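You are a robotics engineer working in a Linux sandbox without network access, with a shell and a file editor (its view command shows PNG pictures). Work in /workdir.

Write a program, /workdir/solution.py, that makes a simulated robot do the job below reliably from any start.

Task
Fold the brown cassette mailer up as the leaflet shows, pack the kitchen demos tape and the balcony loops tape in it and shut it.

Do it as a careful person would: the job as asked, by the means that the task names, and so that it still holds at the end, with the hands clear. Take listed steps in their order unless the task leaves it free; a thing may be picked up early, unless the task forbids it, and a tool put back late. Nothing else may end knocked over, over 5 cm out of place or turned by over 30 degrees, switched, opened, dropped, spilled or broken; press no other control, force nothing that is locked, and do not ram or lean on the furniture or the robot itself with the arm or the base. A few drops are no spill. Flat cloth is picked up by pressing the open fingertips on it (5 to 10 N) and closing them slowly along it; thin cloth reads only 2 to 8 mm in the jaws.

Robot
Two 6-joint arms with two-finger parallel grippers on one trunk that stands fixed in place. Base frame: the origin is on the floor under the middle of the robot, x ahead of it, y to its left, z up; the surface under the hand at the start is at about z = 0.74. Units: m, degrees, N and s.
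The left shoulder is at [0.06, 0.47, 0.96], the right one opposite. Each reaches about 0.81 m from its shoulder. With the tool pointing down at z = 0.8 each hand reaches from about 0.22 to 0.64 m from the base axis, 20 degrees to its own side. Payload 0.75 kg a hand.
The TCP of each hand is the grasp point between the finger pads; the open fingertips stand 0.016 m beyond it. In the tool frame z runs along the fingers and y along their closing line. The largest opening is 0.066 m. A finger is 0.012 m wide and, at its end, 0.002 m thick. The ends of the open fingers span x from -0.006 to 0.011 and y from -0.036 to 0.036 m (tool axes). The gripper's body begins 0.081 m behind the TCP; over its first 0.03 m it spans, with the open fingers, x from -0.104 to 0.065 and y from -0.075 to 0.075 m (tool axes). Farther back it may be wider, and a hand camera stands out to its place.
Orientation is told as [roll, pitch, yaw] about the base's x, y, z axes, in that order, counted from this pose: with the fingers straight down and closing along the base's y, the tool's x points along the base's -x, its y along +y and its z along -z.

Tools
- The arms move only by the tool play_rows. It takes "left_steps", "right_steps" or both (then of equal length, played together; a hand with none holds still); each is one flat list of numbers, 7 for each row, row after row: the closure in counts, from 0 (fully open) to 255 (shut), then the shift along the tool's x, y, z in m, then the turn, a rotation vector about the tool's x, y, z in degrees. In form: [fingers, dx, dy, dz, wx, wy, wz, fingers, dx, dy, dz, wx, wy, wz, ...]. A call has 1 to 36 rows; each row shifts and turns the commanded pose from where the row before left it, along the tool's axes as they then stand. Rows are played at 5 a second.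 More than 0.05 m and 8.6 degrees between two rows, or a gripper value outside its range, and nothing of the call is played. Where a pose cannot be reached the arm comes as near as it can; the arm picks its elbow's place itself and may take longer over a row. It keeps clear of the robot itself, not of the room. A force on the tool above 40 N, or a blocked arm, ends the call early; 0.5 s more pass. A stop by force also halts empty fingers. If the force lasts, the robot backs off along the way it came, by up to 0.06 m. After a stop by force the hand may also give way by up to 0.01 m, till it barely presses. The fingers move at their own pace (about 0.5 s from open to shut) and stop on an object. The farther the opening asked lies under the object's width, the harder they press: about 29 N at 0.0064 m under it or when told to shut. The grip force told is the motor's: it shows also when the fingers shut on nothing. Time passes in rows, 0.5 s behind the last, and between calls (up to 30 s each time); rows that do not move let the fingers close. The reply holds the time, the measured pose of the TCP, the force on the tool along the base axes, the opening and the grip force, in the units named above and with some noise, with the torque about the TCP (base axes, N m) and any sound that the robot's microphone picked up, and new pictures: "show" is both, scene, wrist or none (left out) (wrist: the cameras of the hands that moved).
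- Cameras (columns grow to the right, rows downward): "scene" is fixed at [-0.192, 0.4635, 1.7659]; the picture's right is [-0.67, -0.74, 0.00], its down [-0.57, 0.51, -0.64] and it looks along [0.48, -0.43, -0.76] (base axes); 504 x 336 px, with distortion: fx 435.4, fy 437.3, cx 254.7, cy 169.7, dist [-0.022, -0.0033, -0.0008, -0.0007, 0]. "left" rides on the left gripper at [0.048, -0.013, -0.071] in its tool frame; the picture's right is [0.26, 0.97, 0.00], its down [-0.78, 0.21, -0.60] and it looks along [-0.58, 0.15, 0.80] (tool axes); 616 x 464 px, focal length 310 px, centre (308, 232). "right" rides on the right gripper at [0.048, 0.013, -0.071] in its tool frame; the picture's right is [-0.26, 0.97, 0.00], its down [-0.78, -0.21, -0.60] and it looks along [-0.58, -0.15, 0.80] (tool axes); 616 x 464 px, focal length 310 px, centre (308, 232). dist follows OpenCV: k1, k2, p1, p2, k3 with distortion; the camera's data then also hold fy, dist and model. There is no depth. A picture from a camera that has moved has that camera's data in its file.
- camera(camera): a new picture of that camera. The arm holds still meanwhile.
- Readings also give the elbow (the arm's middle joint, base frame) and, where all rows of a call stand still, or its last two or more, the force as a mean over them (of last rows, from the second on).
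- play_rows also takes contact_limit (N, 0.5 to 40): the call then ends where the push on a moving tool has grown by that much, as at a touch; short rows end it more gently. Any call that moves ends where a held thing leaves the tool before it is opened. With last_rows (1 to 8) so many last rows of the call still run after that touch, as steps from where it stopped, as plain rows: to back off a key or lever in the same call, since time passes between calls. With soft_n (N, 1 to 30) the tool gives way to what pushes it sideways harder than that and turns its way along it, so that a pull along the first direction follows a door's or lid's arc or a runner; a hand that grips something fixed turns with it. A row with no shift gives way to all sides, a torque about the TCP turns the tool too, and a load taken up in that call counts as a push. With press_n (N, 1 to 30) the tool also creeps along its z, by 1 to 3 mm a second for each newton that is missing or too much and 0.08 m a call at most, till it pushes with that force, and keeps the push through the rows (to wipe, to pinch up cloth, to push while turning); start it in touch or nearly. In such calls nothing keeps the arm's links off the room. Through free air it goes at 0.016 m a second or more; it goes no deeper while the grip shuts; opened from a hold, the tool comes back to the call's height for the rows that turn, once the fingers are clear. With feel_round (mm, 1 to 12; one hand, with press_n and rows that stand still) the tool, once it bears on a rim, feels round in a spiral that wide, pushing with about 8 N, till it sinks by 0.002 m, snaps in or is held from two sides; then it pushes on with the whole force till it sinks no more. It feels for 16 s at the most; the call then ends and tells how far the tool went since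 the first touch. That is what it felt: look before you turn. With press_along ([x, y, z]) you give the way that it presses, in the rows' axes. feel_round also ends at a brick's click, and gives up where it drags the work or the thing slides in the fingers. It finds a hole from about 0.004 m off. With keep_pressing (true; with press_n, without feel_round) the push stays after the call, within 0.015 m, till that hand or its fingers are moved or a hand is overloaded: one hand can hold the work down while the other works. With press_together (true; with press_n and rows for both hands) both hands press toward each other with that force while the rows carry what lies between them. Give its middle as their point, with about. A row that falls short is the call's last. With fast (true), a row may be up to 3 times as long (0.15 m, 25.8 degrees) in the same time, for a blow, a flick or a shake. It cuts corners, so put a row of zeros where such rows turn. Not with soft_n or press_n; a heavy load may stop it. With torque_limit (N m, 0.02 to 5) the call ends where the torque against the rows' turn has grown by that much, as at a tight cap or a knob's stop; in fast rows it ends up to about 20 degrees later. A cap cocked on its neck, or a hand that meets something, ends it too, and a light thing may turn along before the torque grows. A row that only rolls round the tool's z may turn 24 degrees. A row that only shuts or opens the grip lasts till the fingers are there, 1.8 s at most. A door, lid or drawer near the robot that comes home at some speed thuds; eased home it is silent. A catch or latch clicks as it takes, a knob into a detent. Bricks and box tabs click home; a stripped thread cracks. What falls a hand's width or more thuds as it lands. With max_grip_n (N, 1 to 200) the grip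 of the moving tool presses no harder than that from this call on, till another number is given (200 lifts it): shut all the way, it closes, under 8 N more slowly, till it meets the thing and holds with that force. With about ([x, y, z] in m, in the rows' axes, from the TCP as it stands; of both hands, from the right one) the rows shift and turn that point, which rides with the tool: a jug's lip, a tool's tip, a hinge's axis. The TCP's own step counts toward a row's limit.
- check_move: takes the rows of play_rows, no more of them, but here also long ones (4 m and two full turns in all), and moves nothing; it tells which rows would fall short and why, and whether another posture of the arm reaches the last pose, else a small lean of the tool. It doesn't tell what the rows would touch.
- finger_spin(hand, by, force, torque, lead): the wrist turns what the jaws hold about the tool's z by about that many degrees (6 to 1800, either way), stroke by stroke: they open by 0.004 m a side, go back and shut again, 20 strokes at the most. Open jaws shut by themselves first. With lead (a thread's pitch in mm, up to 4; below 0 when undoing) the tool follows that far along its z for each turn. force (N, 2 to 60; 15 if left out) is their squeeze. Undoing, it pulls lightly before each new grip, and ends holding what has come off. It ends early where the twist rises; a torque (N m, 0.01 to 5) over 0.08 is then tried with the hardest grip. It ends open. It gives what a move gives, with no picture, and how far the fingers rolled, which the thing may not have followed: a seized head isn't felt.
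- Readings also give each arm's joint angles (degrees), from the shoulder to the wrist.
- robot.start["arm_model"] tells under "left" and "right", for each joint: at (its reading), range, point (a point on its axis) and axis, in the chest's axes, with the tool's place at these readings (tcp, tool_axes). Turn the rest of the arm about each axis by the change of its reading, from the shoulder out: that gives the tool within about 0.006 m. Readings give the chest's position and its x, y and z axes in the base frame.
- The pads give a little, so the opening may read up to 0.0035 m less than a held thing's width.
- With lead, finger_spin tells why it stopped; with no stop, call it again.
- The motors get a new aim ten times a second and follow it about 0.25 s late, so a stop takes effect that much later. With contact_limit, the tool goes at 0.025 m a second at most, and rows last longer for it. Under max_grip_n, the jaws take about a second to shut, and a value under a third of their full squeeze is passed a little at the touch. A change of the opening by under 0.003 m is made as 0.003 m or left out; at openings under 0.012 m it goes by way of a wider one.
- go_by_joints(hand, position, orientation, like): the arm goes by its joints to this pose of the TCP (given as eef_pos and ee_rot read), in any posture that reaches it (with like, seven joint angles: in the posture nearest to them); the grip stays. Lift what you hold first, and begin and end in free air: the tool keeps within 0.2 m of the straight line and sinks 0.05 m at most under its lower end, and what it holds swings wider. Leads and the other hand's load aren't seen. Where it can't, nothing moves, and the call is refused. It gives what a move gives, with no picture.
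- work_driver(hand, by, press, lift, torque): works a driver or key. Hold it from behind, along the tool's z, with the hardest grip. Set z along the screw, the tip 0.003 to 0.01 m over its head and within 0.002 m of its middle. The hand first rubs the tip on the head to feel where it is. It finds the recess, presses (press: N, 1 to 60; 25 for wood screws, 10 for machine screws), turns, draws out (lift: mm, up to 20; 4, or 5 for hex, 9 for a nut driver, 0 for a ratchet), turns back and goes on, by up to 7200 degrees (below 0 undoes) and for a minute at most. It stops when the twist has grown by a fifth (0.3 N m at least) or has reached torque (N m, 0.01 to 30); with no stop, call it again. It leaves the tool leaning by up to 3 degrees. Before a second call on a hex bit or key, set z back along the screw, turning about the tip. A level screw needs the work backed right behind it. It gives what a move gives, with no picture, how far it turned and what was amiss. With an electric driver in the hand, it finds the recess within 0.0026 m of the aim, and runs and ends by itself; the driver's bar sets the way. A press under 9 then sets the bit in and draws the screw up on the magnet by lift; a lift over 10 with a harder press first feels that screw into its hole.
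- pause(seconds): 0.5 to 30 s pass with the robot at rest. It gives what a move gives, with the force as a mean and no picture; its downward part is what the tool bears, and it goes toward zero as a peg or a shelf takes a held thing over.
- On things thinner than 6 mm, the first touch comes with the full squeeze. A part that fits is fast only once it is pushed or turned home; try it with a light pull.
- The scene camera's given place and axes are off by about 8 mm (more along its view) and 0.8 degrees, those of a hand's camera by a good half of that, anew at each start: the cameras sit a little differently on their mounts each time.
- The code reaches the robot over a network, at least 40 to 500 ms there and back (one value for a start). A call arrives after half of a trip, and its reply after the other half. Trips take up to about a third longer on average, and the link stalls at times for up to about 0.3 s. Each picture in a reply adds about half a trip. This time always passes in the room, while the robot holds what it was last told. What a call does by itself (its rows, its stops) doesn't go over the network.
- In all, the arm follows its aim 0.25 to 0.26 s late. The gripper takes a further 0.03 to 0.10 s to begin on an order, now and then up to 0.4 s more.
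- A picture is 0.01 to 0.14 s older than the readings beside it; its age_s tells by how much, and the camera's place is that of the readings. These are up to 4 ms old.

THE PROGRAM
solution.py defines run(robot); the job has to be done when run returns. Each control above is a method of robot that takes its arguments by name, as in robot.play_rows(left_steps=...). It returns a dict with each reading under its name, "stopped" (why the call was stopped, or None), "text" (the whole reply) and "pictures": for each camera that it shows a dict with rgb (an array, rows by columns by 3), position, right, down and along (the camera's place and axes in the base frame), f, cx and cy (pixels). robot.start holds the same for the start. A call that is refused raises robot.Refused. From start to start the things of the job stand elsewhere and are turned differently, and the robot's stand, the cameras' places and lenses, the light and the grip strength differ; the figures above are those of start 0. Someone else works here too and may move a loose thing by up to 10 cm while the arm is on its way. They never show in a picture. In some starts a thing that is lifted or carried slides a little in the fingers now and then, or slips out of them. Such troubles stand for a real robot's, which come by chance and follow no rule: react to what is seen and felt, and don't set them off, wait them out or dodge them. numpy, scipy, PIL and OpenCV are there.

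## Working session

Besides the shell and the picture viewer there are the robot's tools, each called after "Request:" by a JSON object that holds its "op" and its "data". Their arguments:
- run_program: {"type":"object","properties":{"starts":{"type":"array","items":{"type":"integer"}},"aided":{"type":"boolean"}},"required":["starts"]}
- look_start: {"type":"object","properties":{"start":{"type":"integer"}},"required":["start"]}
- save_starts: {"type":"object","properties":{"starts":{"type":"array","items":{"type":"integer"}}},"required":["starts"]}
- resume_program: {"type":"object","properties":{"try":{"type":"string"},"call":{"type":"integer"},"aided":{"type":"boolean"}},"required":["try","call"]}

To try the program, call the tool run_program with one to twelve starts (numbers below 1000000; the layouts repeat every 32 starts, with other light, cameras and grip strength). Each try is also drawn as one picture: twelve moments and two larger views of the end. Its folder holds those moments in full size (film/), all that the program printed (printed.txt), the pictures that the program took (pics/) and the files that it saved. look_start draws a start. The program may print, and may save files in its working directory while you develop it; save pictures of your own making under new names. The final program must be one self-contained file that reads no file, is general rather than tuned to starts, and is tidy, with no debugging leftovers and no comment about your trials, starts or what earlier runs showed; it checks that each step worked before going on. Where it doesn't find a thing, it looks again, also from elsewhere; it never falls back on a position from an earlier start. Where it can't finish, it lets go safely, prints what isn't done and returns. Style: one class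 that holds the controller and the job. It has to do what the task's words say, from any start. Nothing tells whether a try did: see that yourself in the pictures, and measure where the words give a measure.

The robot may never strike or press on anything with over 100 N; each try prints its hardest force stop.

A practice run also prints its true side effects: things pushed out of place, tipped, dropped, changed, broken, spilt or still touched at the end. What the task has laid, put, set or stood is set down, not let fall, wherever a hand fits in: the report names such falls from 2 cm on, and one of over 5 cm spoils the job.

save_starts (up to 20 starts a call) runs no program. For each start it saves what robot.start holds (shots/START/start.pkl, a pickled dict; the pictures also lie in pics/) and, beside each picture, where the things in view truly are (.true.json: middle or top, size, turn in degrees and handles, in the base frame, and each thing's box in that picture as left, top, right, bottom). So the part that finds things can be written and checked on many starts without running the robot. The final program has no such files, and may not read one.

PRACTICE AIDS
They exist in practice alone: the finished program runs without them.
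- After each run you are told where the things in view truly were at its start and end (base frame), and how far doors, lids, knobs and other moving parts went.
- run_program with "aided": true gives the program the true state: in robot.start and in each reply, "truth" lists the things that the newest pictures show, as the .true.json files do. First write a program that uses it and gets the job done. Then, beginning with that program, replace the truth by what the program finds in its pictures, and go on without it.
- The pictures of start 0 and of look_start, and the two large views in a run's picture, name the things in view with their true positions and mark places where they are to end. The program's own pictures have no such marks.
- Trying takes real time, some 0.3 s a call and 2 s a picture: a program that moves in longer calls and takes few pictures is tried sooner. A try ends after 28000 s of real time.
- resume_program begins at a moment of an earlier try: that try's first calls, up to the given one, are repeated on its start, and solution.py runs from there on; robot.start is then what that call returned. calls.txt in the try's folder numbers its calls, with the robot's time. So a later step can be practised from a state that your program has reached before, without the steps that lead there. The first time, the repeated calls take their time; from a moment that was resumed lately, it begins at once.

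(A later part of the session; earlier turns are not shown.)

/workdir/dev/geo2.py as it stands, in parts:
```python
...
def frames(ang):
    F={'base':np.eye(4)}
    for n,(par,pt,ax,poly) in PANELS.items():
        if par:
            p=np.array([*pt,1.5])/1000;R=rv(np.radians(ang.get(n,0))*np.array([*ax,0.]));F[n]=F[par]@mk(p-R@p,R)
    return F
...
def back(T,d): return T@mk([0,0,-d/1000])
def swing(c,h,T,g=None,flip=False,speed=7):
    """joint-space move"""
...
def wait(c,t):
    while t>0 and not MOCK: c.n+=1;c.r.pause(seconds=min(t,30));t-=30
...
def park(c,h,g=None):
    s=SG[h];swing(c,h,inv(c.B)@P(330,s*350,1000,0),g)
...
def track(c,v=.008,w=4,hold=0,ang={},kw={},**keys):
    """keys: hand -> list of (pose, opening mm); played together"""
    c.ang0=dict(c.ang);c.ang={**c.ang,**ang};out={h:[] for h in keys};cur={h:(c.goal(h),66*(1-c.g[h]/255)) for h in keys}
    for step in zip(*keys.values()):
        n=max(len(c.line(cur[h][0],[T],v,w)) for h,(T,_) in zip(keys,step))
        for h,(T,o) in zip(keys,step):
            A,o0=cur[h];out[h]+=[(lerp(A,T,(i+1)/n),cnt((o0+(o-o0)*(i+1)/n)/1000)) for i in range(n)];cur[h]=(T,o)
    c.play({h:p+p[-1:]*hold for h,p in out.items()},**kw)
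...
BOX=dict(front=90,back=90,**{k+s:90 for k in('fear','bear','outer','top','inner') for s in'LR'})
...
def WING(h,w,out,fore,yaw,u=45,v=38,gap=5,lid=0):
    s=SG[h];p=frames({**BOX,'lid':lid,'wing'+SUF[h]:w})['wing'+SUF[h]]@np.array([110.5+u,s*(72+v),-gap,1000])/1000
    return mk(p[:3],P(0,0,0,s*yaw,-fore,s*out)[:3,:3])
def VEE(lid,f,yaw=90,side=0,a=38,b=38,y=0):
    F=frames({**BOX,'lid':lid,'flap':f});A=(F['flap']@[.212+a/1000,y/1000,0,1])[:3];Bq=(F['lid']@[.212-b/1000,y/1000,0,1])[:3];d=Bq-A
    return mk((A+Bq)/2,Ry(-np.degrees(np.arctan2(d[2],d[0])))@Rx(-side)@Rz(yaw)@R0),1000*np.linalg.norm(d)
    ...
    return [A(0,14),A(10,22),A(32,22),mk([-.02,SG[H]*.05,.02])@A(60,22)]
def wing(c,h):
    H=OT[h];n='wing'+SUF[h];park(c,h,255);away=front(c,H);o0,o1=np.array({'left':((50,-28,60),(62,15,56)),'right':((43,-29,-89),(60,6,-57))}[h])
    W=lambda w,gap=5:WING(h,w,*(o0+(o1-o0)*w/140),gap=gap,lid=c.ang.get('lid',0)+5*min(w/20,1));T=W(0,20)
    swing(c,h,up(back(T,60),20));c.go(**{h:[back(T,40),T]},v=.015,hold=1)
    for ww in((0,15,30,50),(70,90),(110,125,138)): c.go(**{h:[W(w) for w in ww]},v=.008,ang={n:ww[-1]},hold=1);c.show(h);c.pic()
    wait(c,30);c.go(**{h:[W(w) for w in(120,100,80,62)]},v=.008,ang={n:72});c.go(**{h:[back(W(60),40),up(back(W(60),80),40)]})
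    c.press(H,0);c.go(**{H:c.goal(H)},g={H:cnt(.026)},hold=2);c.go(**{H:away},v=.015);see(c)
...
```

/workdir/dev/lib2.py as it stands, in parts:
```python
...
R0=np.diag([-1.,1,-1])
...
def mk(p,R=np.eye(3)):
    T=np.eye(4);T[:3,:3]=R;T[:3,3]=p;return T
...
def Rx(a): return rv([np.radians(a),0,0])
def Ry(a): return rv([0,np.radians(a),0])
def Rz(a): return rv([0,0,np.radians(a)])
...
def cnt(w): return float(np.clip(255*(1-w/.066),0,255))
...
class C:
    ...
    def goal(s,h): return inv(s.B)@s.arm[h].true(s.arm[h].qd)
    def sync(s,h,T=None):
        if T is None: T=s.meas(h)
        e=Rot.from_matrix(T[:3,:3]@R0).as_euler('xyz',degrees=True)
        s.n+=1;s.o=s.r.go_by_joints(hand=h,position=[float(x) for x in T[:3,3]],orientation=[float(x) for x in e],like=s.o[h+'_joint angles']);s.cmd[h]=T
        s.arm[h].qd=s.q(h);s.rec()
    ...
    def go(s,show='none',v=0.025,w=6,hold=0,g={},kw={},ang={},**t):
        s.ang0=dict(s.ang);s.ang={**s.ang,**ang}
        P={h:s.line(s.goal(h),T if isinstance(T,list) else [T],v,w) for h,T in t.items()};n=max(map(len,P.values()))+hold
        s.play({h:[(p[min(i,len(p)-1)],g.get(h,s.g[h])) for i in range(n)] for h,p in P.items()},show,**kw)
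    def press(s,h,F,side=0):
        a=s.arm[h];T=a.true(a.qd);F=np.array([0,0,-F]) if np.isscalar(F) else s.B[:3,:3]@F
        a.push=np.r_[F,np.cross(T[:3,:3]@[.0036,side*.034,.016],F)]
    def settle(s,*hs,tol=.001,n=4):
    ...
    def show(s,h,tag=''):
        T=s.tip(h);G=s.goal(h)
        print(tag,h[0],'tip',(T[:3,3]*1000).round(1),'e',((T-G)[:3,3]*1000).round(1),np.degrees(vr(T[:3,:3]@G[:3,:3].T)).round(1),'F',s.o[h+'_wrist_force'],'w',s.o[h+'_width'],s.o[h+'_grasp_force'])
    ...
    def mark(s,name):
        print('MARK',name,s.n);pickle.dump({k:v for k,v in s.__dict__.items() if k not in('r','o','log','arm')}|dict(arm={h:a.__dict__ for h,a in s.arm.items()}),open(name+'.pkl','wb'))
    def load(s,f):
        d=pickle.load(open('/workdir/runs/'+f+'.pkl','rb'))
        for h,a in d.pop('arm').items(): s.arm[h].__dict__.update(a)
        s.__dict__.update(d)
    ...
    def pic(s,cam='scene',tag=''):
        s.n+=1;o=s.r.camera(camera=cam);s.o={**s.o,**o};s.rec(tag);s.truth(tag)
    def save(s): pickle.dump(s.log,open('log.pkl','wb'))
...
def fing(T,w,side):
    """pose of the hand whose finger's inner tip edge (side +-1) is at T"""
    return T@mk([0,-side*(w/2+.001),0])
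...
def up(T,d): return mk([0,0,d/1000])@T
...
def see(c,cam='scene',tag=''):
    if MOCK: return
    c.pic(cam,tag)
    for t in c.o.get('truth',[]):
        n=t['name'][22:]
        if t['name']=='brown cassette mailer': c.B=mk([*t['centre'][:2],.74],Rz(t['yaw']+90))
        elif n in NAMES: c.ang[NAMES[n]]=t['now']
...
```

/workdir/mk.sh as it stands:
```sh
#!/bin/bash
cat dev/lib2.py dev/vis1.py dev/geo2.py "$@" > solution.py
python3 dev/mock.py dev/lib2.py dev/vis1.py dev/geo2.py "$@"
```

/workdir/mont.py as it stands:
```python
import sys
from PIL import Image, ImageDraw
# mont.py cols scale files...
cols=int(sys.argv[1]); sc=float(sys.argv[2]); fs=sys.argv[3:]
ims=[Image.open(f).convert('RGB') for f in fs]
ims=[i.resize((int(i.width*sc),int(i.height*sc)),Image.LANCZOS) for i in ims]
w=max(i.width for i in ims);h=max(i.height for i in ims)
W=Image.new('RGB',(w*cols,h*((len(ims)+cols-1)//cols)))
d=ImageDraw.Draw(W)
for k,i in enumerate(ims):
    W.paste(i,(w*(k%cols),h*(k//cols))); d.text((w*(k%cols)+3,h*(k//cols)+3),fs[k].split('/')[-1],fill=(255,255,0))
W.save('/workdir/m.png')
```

Request:
{"op": "resume_program", "data": {"try": "046_start2", "call": 433, "aided": true}}

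```text
start 2: the program ran to its end; ended at 1299 s after 20 calls; force stops 0; side effects: none; picture: runs/047_start2/film.png
truly, at the start (base frame, m): brown cassette mailer middle [0.336, 0.035, 0.741], turned -94.0 degrees; kitchen demos tape middle [0.395, -0.265, 0.784], turned -97.0 degrees; brown cassette mailer inside top [0.34, 0.035, 0.743], turned -94.0 degrees; balcony loops tape middle [0.386, -0.344, 0.784], turned -97.0 degrees; tape stand middle [0.39, -0.304, 0.753], turned -97.0 degrees; brown cassette mailer front wall middle [0.255, 0.041, 0.741], turned to 0.0 degrees (shut 90.0, open 0.0); brown cassette mailer right inner wall middle [0.324, -0.141, 0.741], turned to 0.0 degrees (shut 90.0, open 0.0); brown cassette mailer right front ear middle [0.249, -0.062, 0.741], turned to -0.0 degrees (shut 90.0, open 0.0); brown cassette mailer right wall top middle [0.326, -0.109, 0.741], turned to 0.0 degrees (shut 90.0, open 0.0); brown cassette mailer right outer wall middle [0.328, -0.077, 0.741], turned to -0.0 degrees (shut 90.0, open 0.0); brown cassette mailer back wall middle [0.417, 0.03, 0.741], turned to -0.0 degrees (shut 90.0, open 0.0); brown cassette mailer left front ear middle [0.263, 0.144, 0.741], turned to -0.0 degrees (shut 90.0, open 0.0); brown cassette mailer right back ear middle [0.409, -0.073, 0.741], turned to 0.0 degrees (shut 90.0, open 0.0); brown cassette mailer left outer wall middle [0.344, 0.148, 0.741], turned to -0.0 degrees (shut 90.0, open 0.0); brown cassette mailer left wall top middle [0.346, 0.18, 0.741], turned to 0.0 degrees (shut 90.0, open 0.0); brown cassette mailer left back ear middle [0.423, 0.133, 0.741], turned to 0.0 degrees (shut 90.0, open 0.0)
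truly, at the end (base frame, m): brown cassette mailer middle [0.326, 0.129, 0.741], turned -94.0 degrees; kitchen demos tape middle [0.338, 0.125, 0.751], turned -24.0 degrees; brown cassette mailer inside top [0.33, 0.128, 0.743], turned -94.0 degrees; balcony loops tape middle [0.338, 0.124, 0.768], turned -29.0 degrees; brown cassette mailer right lid wing middle [0.341, 0.051, 0.845], turned to 77.5 degrees (shut 90.0, open 0.0); brown cassette mailer left lid wing middle [0.352, 0.205, 0.845], turned to 73.4 degrees (shut 90.0, open 0.0); brown cassette mailer left wall top middle [0.331, 0.209, 0.799], turned to 93.8 degrees (shut 90.0, open 0.0); brown cassette mailer right wall top middle [0.321, 0.049, 0.799], turned to 93.8 degrees (shut 90.0, open 0.0); brown cassette mailer left outer wall middle [0.332, 0.212, 0.771], turned to 89.5 degrees (shut 90.0, open 0.0); brown cassette mailer left front ear middle [0.302, 0.211, 0.769], turned to 89.5 degrees (shut 90.0, open 0.0); brown cassette mailer right outer wall middle [0.32, 0.045, 0.771], turned to 89.5 degrees (shut 90.0, open 0.0); brown cassette mailer left inner wall middle [0.331, 0.205, 0.771], turned to 85.4 degrees (shut 90.0, open 0.0); brown cassette mailer right inner wall middle [0.321, 0.053, 0.771], turned to 85.5 degrees (shut 90.0, open 0.0); brown cassette mailer tuck flap middle [0.329, 0.129, 0.898], turned to 78.5 degrees (shut 90.0, open 0.0); brown cassette mailer lid middle [0.366, 0.126, 0.849], turned to 12.6 degrees (shut 90.0, open 0.0); brown cassette mailer front wall middle [0.274, 0.132, 0.77], turned to 90.0 degrees (shut 90.0, open 0.0)
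truly, parts that move: brown cassette mailer front wall turns from 90 (shut) to 0 (open) degrees: 0 at the start, 0 to 90 on the way, 90 at the end; brown cassette mailer right inner wall turns from 90 (shut) to 0 (open) degrees: 0 at the start, 0 to 86.1 on the way, 85.5 at the end; brown cassette mailer right front ear turns from 90 (shut) to 0 (open) degrees: -0 at the start, -0 to -0 on the way, -0 at the end; brown cassette mailer right wall top turns from 90 (shut) to 0 (open) degrees: 0 at the start, 0 to 95.1 on the way, 93.8 at the end; brown cassette mailer right outer wall turns from 90 (shut) to 0 (open) degrees: -0 at the start, -0 to 89.6 on the way, 89.5 at the end; brown cassette mailer back wall turns from 90 (shut) to 0 (open) degrees: -0 at the start, -0 to 91.3 on the way, 91 at the end; brown cassette mailer left front ear turns from 90 (shut) to 0 (open) degrees: -0 at the start, -0 to 89.5 on the way, 89.5 at the end; brown cassette mailer right back ear turns from 90 (shut) to 0 (open) degrees: 0 at the start, 0 to 0 on the way, 0 at the end
 l tip [ 18.6  71.3 126.8] e [-2.2 -3.5  0.6] [-0.2 -0.2 -0.7] F [0.7, 3.1, 1.7] w 0.0 25.9
 r tip [ 17.9 -70.8 129.9] e [-2.9  4.   3.7] [0.6 0.1 0.2] F [-4.2, -8.3, 1.1] w 0.0 23.7
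443  T [0.326, 0.128, 0.742] -3.0 0 llw=103 rlw=104 lwt=95 tf=79 rwt=95 l=12 low=90 liw=85 row=90 riw=85 lfe=90 bw=91
 l tip [  8.6  69.9 120.2] e [-3.9 -4.9 -1.3] [ 0. -0. -1.] F [4.0, 0.3, -1.9] w 0.0 26.1
 r tip [  6.2 -70.  121.1] e [-6.3  4.8 -0.5] [ 0.5 -0.   0.5] F [4.9, 5.1, -1.8] w 0.0 24.3
445  T [0.326, 0.129, 0.742] -4.0 0 rlw=96 llw=102 lwt=95 rwt=95 tf=79 l=12 low=90 liw=85 row=90 riw=85 lfe=90 bw=91
 l tip [ -9.8  70.6 103.1] e [-3.5 -4.2 -1. ] [ 0.  -0.2 -0.8] F [1.0, 0.6, 1.4] w 0.0 26.0
 r tip [-12.1 -70.4 105.3] e [-5.8  4.4  1.2] [ 0.4 -0.1  0.4] F [1.2, 0.9, 0.8] w 0.0 24.1
447  T [0.326, 0.129, 0.742] -4.0 0 rlw=92 llw=97 lwt=95 rwt=95 low=90 liw=85 lfe=90 row=90 riw=85 tf=79 l=13 fw=90
 l tip [-22.9  70.9  76. ] e [-3.5 -3.9 -0.3] [ 0.  -0.5 -0.9] F [1.1, -1.1, 1.3] w 0.0 25.8
 r tip [-24.9 -70.   78.3] e [-5.5  4.8  1.9] [ 0.5 -0.2  0.5] F [0.4, 0.4, 1.6] w 0.0 23.8
449  T [0.326, 0.129, 0.741] -4.0 0 rwt=95 lwt=95 rlw=81 llw=73 lfe=90 low=90 liw=85 row=90 riw=85 fw=90 l=13 tf=79
451  T [0.326, 0.129, 0.741] -4.0 0 rwt=94 lwt=94 rlw=78 llw=73 lfe=90 row=90 riw=86 low=90 liw=85 fw=90 l=13 tf=78
453  T [0.326, 0.129, 0.741] -4.0 0 rlw=78 llw=73 lwt=94 rwt=94 low=90 lfe=90 row=90 liw=85 riw=86 tf=78 l=13 fw=90
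MARK a 453
```

```bash
cd /workdir; python3 - <<'E'
s=open('dev/geo2.py').read()
s=s.replace("def wing(c,h):","def wing(c,h,seqs=((0,15,30,50),(70,90),(110,125,138))):")
s=s.replace("for ww in((0,15,30,50),(70,90),(110,125,138)):","for ww in seqs:")
s=s.replace("W=lambda w,gap=5:WING(h,w,*(o0+(o1-o0)*w/140),gap=gap,lid=c.ang.get('lid',0)+5*min(w/20,1));T=W(0,20)","l0=c.ang.get('lid',0);W=lambda w,gap=4:WING(h,w,*(o0+(o1-o0)*min(w,140)/140+[0,.5*max(w-135,0),0]),gap=gap,lid=l0+np.interp(w,[0,20,60,140],[0,6,6,-3]));T=W(seqs[0][0],20)")
s=s.replace("wait(c,30);c.go(**{h:[W(w) for w in(120,100,80,62)]}","wait(c,30);c.pic();c.go(**{h:[W(w) for w in(140,120,100,80,62)]}")
open('dev/geo2.py','w').write(s)
E
cat > dev/e26.py <<'E'
def run(robot):
    c=C(robot);c.load('044_start2/a')
    try:
        wing(c,'right',((70,90,120),(140,150),(160,172)));c.mark('a')
    finally: c.save()
E
./mk.sh dev/e26.py
```

```text
 line [206, 4] 4 rows: l cam-other -4@2, r rail-other -5@2
```

Request:
{"op": "resume_program", "data": {"try": "044_start2", "call": 401, "aided": true}}

```text
start 2: the program ran to its end; ended at 1272 s after 25 calls; force stops 0; side effects: none; picture: runs/048_start2/film.png
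truly, at the start (base frame, m): brown cassette mailer middle [0.336, 0.035, 0.741], turned -94.0 degrees; kitchen demos tape middle [0.395, -0.265, 0.784], turned -97.0 degrees; brown cassette mailer inside top [0.34, 0.035, 0.743], turned -94.0 degrees; balcony loops tape middle [0.386, -0.344, 0.784], turned -97.0 degrees; tape stand middle [0.39, -0.304, 0.753], turned -97.0 degrees; brown cassette mailer front wall middle [0.255, 0.041, 0.741], turned to 0.0 degrees (shut 90.0, open 0.0); brown cassette mailer right inner wall middle [0.324, -0.141, 0.741], turned to 0.0 degrees (shut 90.0, open 0.0); brown cassette mailer right front ear middle [0.249, -0.062, 0.741], turned to -0.0 degrees (shut 90.0, open 0.0); brown cassette mailer right wall top middle [0.326, -0.109, 0.741], turned to 0.0 degrees (shut 90.0, open 0.0); brown cassette mailer right outer wall middle [0.328, -0.077, 0.741], turned to -0.0 degrees (shut 90.0, open 0.0); brown cassette mailer back wall middle [0.417, 0.03, 0.741], turned to -0.0 degrees (shut 90.0, open 0.0); brown cassette mailer left front ear middle [0.263, 0.144, 0.741], turned to -0.0 degrees (shut 90.0, open 0.0); brown cassette mailer right back ear middle [0.409, -0.073, 0.741], turned to 0.0 degrees (shut 90.0, open 0.0); brown cassette mailer left outer wall middle [0.344, 0.148, 0.741], turned to -0.0 degrees (shut 90.0, open 0.0); brown cassette mailer left wall top middle [0.346, 0.18, 0.741], turned to 0.0 degrees (shut 90.0, open 0.0); brown cassette mailer left back ear middle [0.423, 0.133, 0.741], turned to 0.0 degrees (shut 90.0, open 0.0)
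truly, at the end (base frame, m): brown cassette mailer middle [0.37, 0.117, 0.741], turned -98.0 degrees; kitchen demos tape middle [0.379, 0.114, 0.751], turned -14.0 degrees; brown cassette mailer inside top [0.374, 0.117, 0.743], turned -98.0 degrees; balcony loops tape middle [0.382, 0.112, 0.768], turned -14.0 degrees; brown cassette mailer front wall middle [0.318, 0.125, 0.77], turned to 89.8 degrees (shut 90.0, open 0.0); brown cassette mailer left wall top middle [0.381, 0.197, 0.8], turned to 89.5 degrees (shut 90.0, open 0.0); brown cassette mailer left front ear middle [0.352, 0.201, 0.769], turned to 89.4 degrees (shut 90.0, open 0.0); brown cassette mailer right lid wing middle [0.395, 0.044, 0.852], turned to 97.7 degrees (shut 90.0, open 0.0); brown cassette mailer left lid wing middle [0.416, 0.19, 0.852], turned to 73.2 degrees (shut 90.0, open 0.0); brown cassette mailer tuck flap middle [0.403, 0.113, 0.908], turned to 76.0 degrees (shut 90.0, open 0.0); brown cassette mailer left inner wall middle [0.381, 0.193, 0.771], turned to 89.8 degrees (shut 90.0, open 0.0); brown cassette mailer left outer wall middle [0.382, 0.2, 0.771], turned to 89.5 degrees (shut 90.0, open 0.0); brown cassette mailer lid middle [0.425, 0.11, 0.85], turned to -1.4 degrees (shut 90.0, open 0.0); brown cassette mailer right wall top middle [0.359, 0.038, 0.799], turned to 93.1 degrees (shut 90.0, open 0.0); brown cassette mailer right inner wall middle [0.36, 0.042, 0.771], turned to 86.2 degrees (shut 90.0, open 0.0); brown cassette mailer right outer wall middle [0.359, 0.035, 0.771], turned to 89.5 degrees (shut 90.0, open 0.0)
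truly, parts that move: brown cassette mailer front wall turns from 90 (shut) to 0 (open) degrees: 0 at the start, 0 to 90.2 on the way, 89.8 at the end; brown cassette mailer right inner wall turns from 90 (shut) to 0 (open) degrees: 0 at the start, 0 to 86.2 on the way, 86.2 at the end; brown cassette mailer right front ear turns from 90 (shut) to 0 (open) degrees: -0 at the start, -0 to -0 on the way, -0 at the end; brown cassette mailer right wall top turns from 90 (shut) to 0 (open) degrees: 0 at the start, 0 to 93.2 on the way, 93.1 at the end; brown cassette mailer right outer wall turns from 90 (shut) to 0 (open) degrees: -0 at the start, -0 to 89.5 on the way, 89.5 at the end; brown cassette mailer back wall turns from 90 (shut) to 0 (open) degrees: -0 at the start, -0 to 89.6 on the way, 89.2 at the end; brown cassette mailer left front ear turns from 90 (shut) to 0 (open) degrees: -0 at the start, -0 to 89.4 on the way, 89.4 at the end; brown cassette mailer right back ear turns from 90 (shut) to 0 (open) degrees: 0 at the start, 0 to 0 on the way, 0 at the end
hold l tip [-48.9 -26.   42.8] e [ 3.6 -4.   2.8] [-1.2 -0.4 -0.2] F [2.3, -3.0, 8.4] w 0.0023 32.8
 r tip [ 18.6 -58.  106.8] e [ 0.  -0.3  1. ] [ 0.2 -0.3  0.1] F [0.7, 0.7, 0.8] w 0.0 23.8
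415  T [0.37, 0.117, 0.741] -8.0 0 rlw=115 fw=90 rwt=93 l=-1 riw=86 row=90 tf=76 lfe=89 bw=90 lwt=90 liw=90 low=90
 r tip [ 31.6 -41.8 106.5] e [-0.7  0.1  0.3] [-0.1 -0.1 -0.1] F [-0.1, -0.3, 1.8] w 0.0 24.0
417  T [0.37, 0.117, 0.741] -8.0 0 rlw=143 fw=90 l=-3 rwt=93 tf=76 riw=86 row=90 lfe=89 bw=90 lwt=90 liw=90 low=90
 r tip [ 43.6 -35.  104.5] e [-1.7  0.2 -0.7] [-0.2 -0.1  0.1] F [-4.1, -5.3, 3.7] w 0.0 24.2
419  T [0.37, 0.117, 0.741] -8.0 0 rlw=162 fw=90 l=-3 rwt=93 tf=76 riw=86 row=90 bw=89 lfe=89 lwt=90 liw=90 low=90
421  T [0.37, 0.117, 0.741] -8.0 0 rlw=163 fw=90 l=-3 tf=76 rwt=93 riw=86 row=90 bw=89 lfe=89 lwt=90 liw=90 low=90
426  T [0.37, 0.117, 0.741] -8.0 0 fw=90 lwt=90 lfe=89 rlw=98 llw=73 tf=76 liw=90 low=90 l=-1 rwt=93 riw=86 row=90
MARK a 426
```

```bash
cd /workdir; cat >> dev/geo2.py <<'E'
def shut(c):
    h='left';l0=c.ang.get('lid',0)
    def W(l): return VEE(l,np.interp(l,[0,15,35,54,66,70],[c.ang['flap'],86,92,116,116,110]),-90,10,32,np.interp(l,[8,50],[12,28]))
    T,w=W(l0);swing(c,h,back(T,50),cnt((w+8)/1000));c.go(left=back(T,12),hold=1);c.settle(h);c.go(left=T,v=.003);c.press(h,np.array([-1,0,-4]))
    for ll in((l0+4,15,22),(28,35),(42,48,54),(58,62),(66,70)): track(c,left=[W(l) for l in ll],v=.004,hold=1,ang=dict(lid=ll[-1]));c.show(h);c.pic()
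    c.mark('v')
    def L(l,w,lean): return fing(mk((frames({**BOX,'lid':l})['lid']@[.212-.028,0,0,1])[:3],Ry(-lean)@Rx(-10)@Rz(-90)@R0),w/1000,1),w
    track(c,left=[L(71,44,28),L(76,56,22)],v=.004,hold=1,ang=dict(lid=76,flap=100));c.show(h);c.pic()
    c.press(h,10,1)
    for ll in((80,84),(87,90)): track(c,left=[L(l,62,15) for l in ll],v=.004,hold=2,ang=dict(lid=ll[-1],flap=90));c.show(h);c.pic()
    c.press(h,18,1);c.go(left=c.goal(h),hold=4);c.show(h);c.pic();wait(c,30);c.press(h,0);c.go(left=up(c.goal(h),60));see(c);wait(c,30);see(c)
E
cat > dev/e26.py <<'E'
def run(robot):
    c=C(robot);c.load('048_start2/a')
    try:
        wing(c,'left',((70,90,120),(140,160)));c.mark('a');park(c,'right');shut(c);c.mark('b')
    finally: c.save()
E
./mk.sh dev/e26.py
```

```text
 line [200, 203, 4] 7 rows: r rail-wingR -16@4
 line [200, 203, 4] 3 rows: r rail-wingR -16@0
 line [200, 203, 4] 2 rows: r rail-wingR -16@0
 line [205, 4] 12 rows: r rail-wingR -16@0
 line [205, 4] 7 rows: r rail-wingR -16@0
 line [206, 4] 8 rows: r rail-wingR -16@0
 line [206, 4] 5 rows: r rail-wingR -16@0
 line [207, 4] 10 rows: r rail-wingR -16@0
 line [207, 4] 5 rows: r rail-wingR -16@0
 line [208, 4] 3 rows: r rail-wingR -16@0
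 line [208, 4] 10 rows: r rail-wingR -16@0Traceback (most recent call last):
  File "/workdir/dev/mock.py", line 69, in <module>
    run(Mock())
    ~~~^^^^^^^^
  File "<string>", line 4, in run
  File "<string>", line 223, in shut
  File "<string>", line 45, in swing
TypeError: 'NoneType' object is not subscriptable
```

```bash
cd /workdir; python3 - <<'E'
s=open('dev/geo2.py').read()
s=s.replace("-90,10,32,np.interp(l,[8,50],[12,28]))","-90,15,32,np.interp(l,[0,8,50],[8,12,28]))").replace("Ry(-lean)@Rx(-10)","Ry(-lean)@Rx(-15)")
s=s.replace("swing(c,h,back(T,50),cnt((w+8)/1000));c.go(left=back(T,12),hold=1)","swing(c,h,mk([0,.01,.04])@T,cnt((w+8)/1000));c.go(left=up(T,10),hold=1)")
s=s.replace("seqs=((0,15,30,50),(70,90),(110,125,138))","seqs=((0,15,30,50),(70,90,110,125,140,155,163))")
open('dev/geo2.py','w').write(s)
E
cat > dev/e26.py <<'E'
def run(robot):
    c=C(robot);c.load('043_start2/a');c.sync('right')
    try:
        wing(c,'left');wing(c,'right');c.mark('a');park(c,'right');shut(c);c.mark('b')
    finally: c.save()
E
./mk.sh dev/e26.py
```

```text
 line [200, 203, 4] 9 rows: l rail-flap -1@5
 line [208, 4] 13 rows: l rail-flap -1@1
 line [223, 4] 33 rows: l finger-flap -3@17
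 line [224, 4] 11 rows: l finger-flap -1@10
 line [224, 4] 5 rows: l finger-flap -2@0
 line [224, 4] 5 rows: l finger-flap -2@0
```

```bash
cd /workdir; sed -i "s/park(c,'right');shut(c)/park(c,'right');park(c,'left');shut(c)/" dev/e26.py; ./mk.sh dev/e26.py
```

```text
 line [200, 203, 4] 9 rows: l rail-flap -1@5
 line [208, 4] 13 rows: l rail-flap -1@1
 line [224, 4] 11 rows: l finger-flap -1@10
 line [224, 4] 5 rows: l finger-flap -2@0
 line [224, 4] 5 rows: l finger-flap -2@0
```

Request:
{"op": "resume_program", "data": {"try": "043_start2", "call": 352, "aided": true}}

```text
start 2: the program ran to its end; ended at 1300 s after 73 calls; force stops 0; side effects: none; picture: runs/049_start2/film.png
truly, at the start (base frame, m): brown cassette mailer middle [0.336, 0.035, 0.741], turned -94.0 degrees; kitchen demos tape middle [0.395, -0.265, 0.784], turned -97.0 degrees; brown cassette mailer inside top [0.34, 0.035, 0.743], turned -94.0 degrees; balcony loops tape middle [0.386, -0.344, 0.784], turned -97.0 degrees; tape stand middle [0.39, -0.304, 0.753], turned -97.0 degrees; brown cassette mailer front wall middle [0.255, 0.041, 0.741], turned to 0.0 degrees (shut 90.0, open 0.0); brown cassette mailer right inner wall middle [0.324, -0.141, 0.741], turned to 0.0 degrees (shut 90.0, open 0.0); brown cassette mailer right front ear middle [0.249, -0.062, 0.741], turned to -0.0 degrees (shut 90.0, open 0.0); brown cassette mailer right wall top middle [0.326, -0.109, 0.741], turned to 0.0 degrees (shut 90.0, open 0.0); brown cassette mailer right outer wall middle [0.328, -0.077, 0.741], turned to -0.0 degrees (shut 90.0, open 0.0); brown cassette mailer back wall middle [0.417, 0.03, 0.741], turned to -0.0 degrees (shut 90.0, open 0.0);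 brown cassette mailer left front ear middle [0.263, 0.144, 0.741], turned to -0.0 degrees (shut 90.0, open 0.0); brown cassette mailer right back ear middle [0.409, -0.073, 0.741], turned to 0.0 degrees (shut 90.0, open 0.0); brown cassette mailer left outer wall middle [0.344, 0.148, 0.741], turned to -0.0 degrees (shut 90.0, open 0.0); brown cassette mailer left wall top middle [0.346, 0.18, 0.741], turned to 0.0 degrees (shut 90.0, open 0.0); brown cassette mailer left back ear middle [0.423, 0.133, 0.741], turned to 0.0 degrees (shut 90.0, open 0.0)
truly, at the end (base frame, m): brown cassette mailer middle [0.365, 0.122, 0.741], turned -99.0 degrees; kitchen demos tape middle [0.376, 0.118, 0.751], turned -18.0 degrees; brown cassette mailer inside top [0.369, 0.121, 0.743], turned -99.0 degrees; balcony loops tape middle [0.38, 0.116, 0.768], turned -18.0 degrees; brown cassette mailer lid middle [0.366, 0.122, 0.797], turned to 91.5 degrees (shut 90.0, open 0.0); brown cassette mailer front wall middle [0.313, 0.13, 0.77], turned to 89.3 degrees (shut 90.0, open 0.0); brown cassette mailer tuck flap middle [0.316, 0.129, 0.769], turned to 88.1 degrees (shut 90.0, open 0.0); brown cassette mailer right wall top middle [0.353, 0.043, 0.799], turned to 93.1 degrees (shut 90.0, open 0.0); brown cassette mailer left wall top middle [0.377, 0.201, 0.8], turned to 89.5 degrees (shut 90.0, open 0.0); brown cassette mailer left lid wing middle [0.377, 0.192, 0.776], turned to 91.5 degrees (shut 90.0, open 0.0); brown cassette mailer right inner wall middle [0.354, 0.046, 0.771], turned to 86.2 degrees (shut 90.0, open 0.0); brown cassette mailer left outer wall middle [0.378, 0.204, 0.771], turned to 89.5 degrees (shut 90.0, open 0.0); brown cassette mailer back wall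 middle [0.417, 0.114, 0.771], turned to 91.1 degrees (shut 90.0, open 0.0); tape stand middle [0.39, -0.305, 0.753], turned -97.0 degrees; blue synth plug middle [0.57, -0.456, 0.747], turned -90.0 degrees; blue synth plug middle [0.57, -0.481, 0.747], turned -90.0 degrees
truly, parts that move: brown cassette mailer front wall turns from 90 (shut) to 0 (open) degrees: 0 at the start, 0 to 90.6 on the way, 89.3 at the end; brown cassette mailer right inner wall turns from 90 (shut) to 0 (open) degrees: 0 at the start, 0 to 86.2 on the way, 86.2 at the end; brown cassette mailer right front ear turns from 90 (shut) to 0 (open) degrees: -0 at the start, -0 to -0 on the way, -0 at the end; brown cassette mailer right wall top turns from 90 (shut) to 0 (open) degrees: 0 at the start, 0 to 93.4 on the way, 93.1 at the end; brown cassette mailer right outer wall turns from 90 (shut) to 0 (open) degrees: -0 at the start, -0 to 89.5 on the way, 89.5 at the end; brown cassette mailer back wall turns from 90 (shut) to 0 (open) degrees: -0 at the start, -0 to 91.3 on the way, 91.1 at the end; brown cassette mailer left front ear turns from 90 (shut) to 0 (open) degrees: -0 at the start, -0 to -0 on the way, -0 at the end; brown cassette mailer right back ear turns from 90 (shut) to 0 (open) degrees: 0 at the start, 0 to 0 on the way, 0 at the end
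.0 23.8
386  T [0.368, 0.117, 0.741] -8.0 0 rlw=155 fw=90 l=-4 rwt=93 tf=76 riw=86 row=90 bw=89 lwt=90 liw=90 low=90 llw=92
388  T [0.368, 0.117, 0.741] -8.0 0 rlw=157 fw=90 l=-4 rwt=93 tf=76 riw=86 row=90 bw=89 lwt=90 liw=90 low=90 llw=92
393  T [0.368, 0.117, 0.741] -8.0 0 fw=90 lwt=90 rlw=94 llw=92 liw=90 tf=76 low=90 l=-1 rwt=93 riw=86 bw=89 row=90
MARK a 393
 l tip [  4.    0.6 140.1] e [ 0.9  0.6 -1. ] [-0.1 -0.1 -0.2] F [7.1, -4.8, 2.4] w 0.04 0.8
404  T [0.368, 0.117, 0.741] -8.0 0 tf=93 l=20 llw=92 rlw=94 lwt=90 rwt=93 bw=91 fw=90 liw=90 low=90 riw=86 row=90
 l tip [-11.7   0.6 124.7] e [ 0.2  0.6 -0.2] [ 0.1 -0.1 -0.3] F [5.4, -4.1, 2.3] w 0.04 0.8
406  T [0.368, 0.117, 0.741] -8.0 0 tf=95 l=34 llw=92 rlw=94 lwt=90 rwt=93 fw=90 bw=91 liw=90 low=90 riw=86 row=90
 l tip [-22.8   2.1  93. ] e [-1.4  2.1 -2.9] [ 0.4  0.1 -0.2] F [1.2, -3.2, 1.4] w 0.0328 1.2
408  T [0.37, 0.118, 0.741] -8.0 0 tf=115 l=57 fw=90 llw=92 rlw=94 lwt=90 rwt=93 liw=90 bw=91 low=90 riw=86 row=90
 l tip [-26.8   2.5  83. ] e [-1.1  2.5 -2.3] [ 0.3  0.5 -0.1] F [2.0, -1.0, 2.3] w 0.033 2.3
410  T [0.371, 0.118, 0.741] -8.0 0 tf=113 l=64 fw=90 llw=92 rlw=94 lwt=90 rwt=93 liw=90 low=90 riw=86 bw=91 row=90
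 l tip [-31.4   2.8  72. ] e [-1.2  2.8 -2.2] [ 0.5  0.3 -0.4] F [0.5, -1.7, 3.0] w 0.0367 2.1
412  T [0.371, 0.118, 0.741] -9.0 0 tf=104 l=72 fw=90 llw=92 rlw=94 lwt=90 rwt=93 liw=90 low=90 riw=86 bw=91 row=90
MARK v 412
 l tip [-45.1   4.5  65.3] e [ 0.2  4.5 -2.6] [ 0.7 -0.1 -0.2] F [-0.7, 5.0, 2.5] w 0.0559 1.2
414  T [0.368, 0.12, 0.741] -9.0 0 tf=100 fw=90 l=77 llw=92 rlw=94 lwt=90 rwt=93 liw=90 low=90 riw=86 row=90 bw=91
 l tip [-54.4   8.1  54.7] e [-3.1  8.1 -5.7] [ 1.1  0.6 -0.1] F [0.0, 2.5, 4.6] w 0.0624 0.9
416  T [0.365, 0.123, 0.741] -9.0 0 tf=92 fw=89 l=88 llw=92 lwt=90 liw=90 rlw=94 rwt=93 low=90 riw=86 row=90 bw=91
 l tip [-53.4   6.6  50.3] e [-1.5  6.6 -2.4] [0.7 0.4 0.4] F [-1.7, 4.2, 10.2] w 0.0621 0.1
418  T [0.366, 0.122, 0.741] -9.0 0 fw=89 tf=88 l=92 llw=92 lwt=90 liw=90 rlw=94 rwt=93 low=90 riw=86 row=90 bw=91
 l tip [-53.5   6.5  50. ] e [-1.6  6.5 -2.7] [0.7 0.2 0.2] F [-0.9, 1.8, 16.7] w 0.0627 1.6
420  T [0.366, 0.122, 0.741] -9.0 0 fw=89 tf=88 l=92 llw=92 lwt=90 liw=90 rlw=94 rwt=93 low=90 riw=86 row=90 bw=91
423  T [0.365, 0.122, 0.741] -9.0 0 l=92 fw=89 tf=88 lwt=90 rwt=93 llw=92 rlw=94 liw=90 riw=86 low=90 row=90 bw=91
425  T [0.365, 0.122, 0.741] -9.0 0 l=92 fw=89 tf=88 rwt=93 lwt=90 rlw=94 llw=92 riw=86 liw=90 row=90 low=90 bw=91
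MARK b 425
```

```bash
cd /workdir; grep NOTE runs/049_start2/printed.txt; python3 mont.py 1 2 $(ls runs/049_start2/pics/*scene.png | tail -1)
```

```text
(no output)
```

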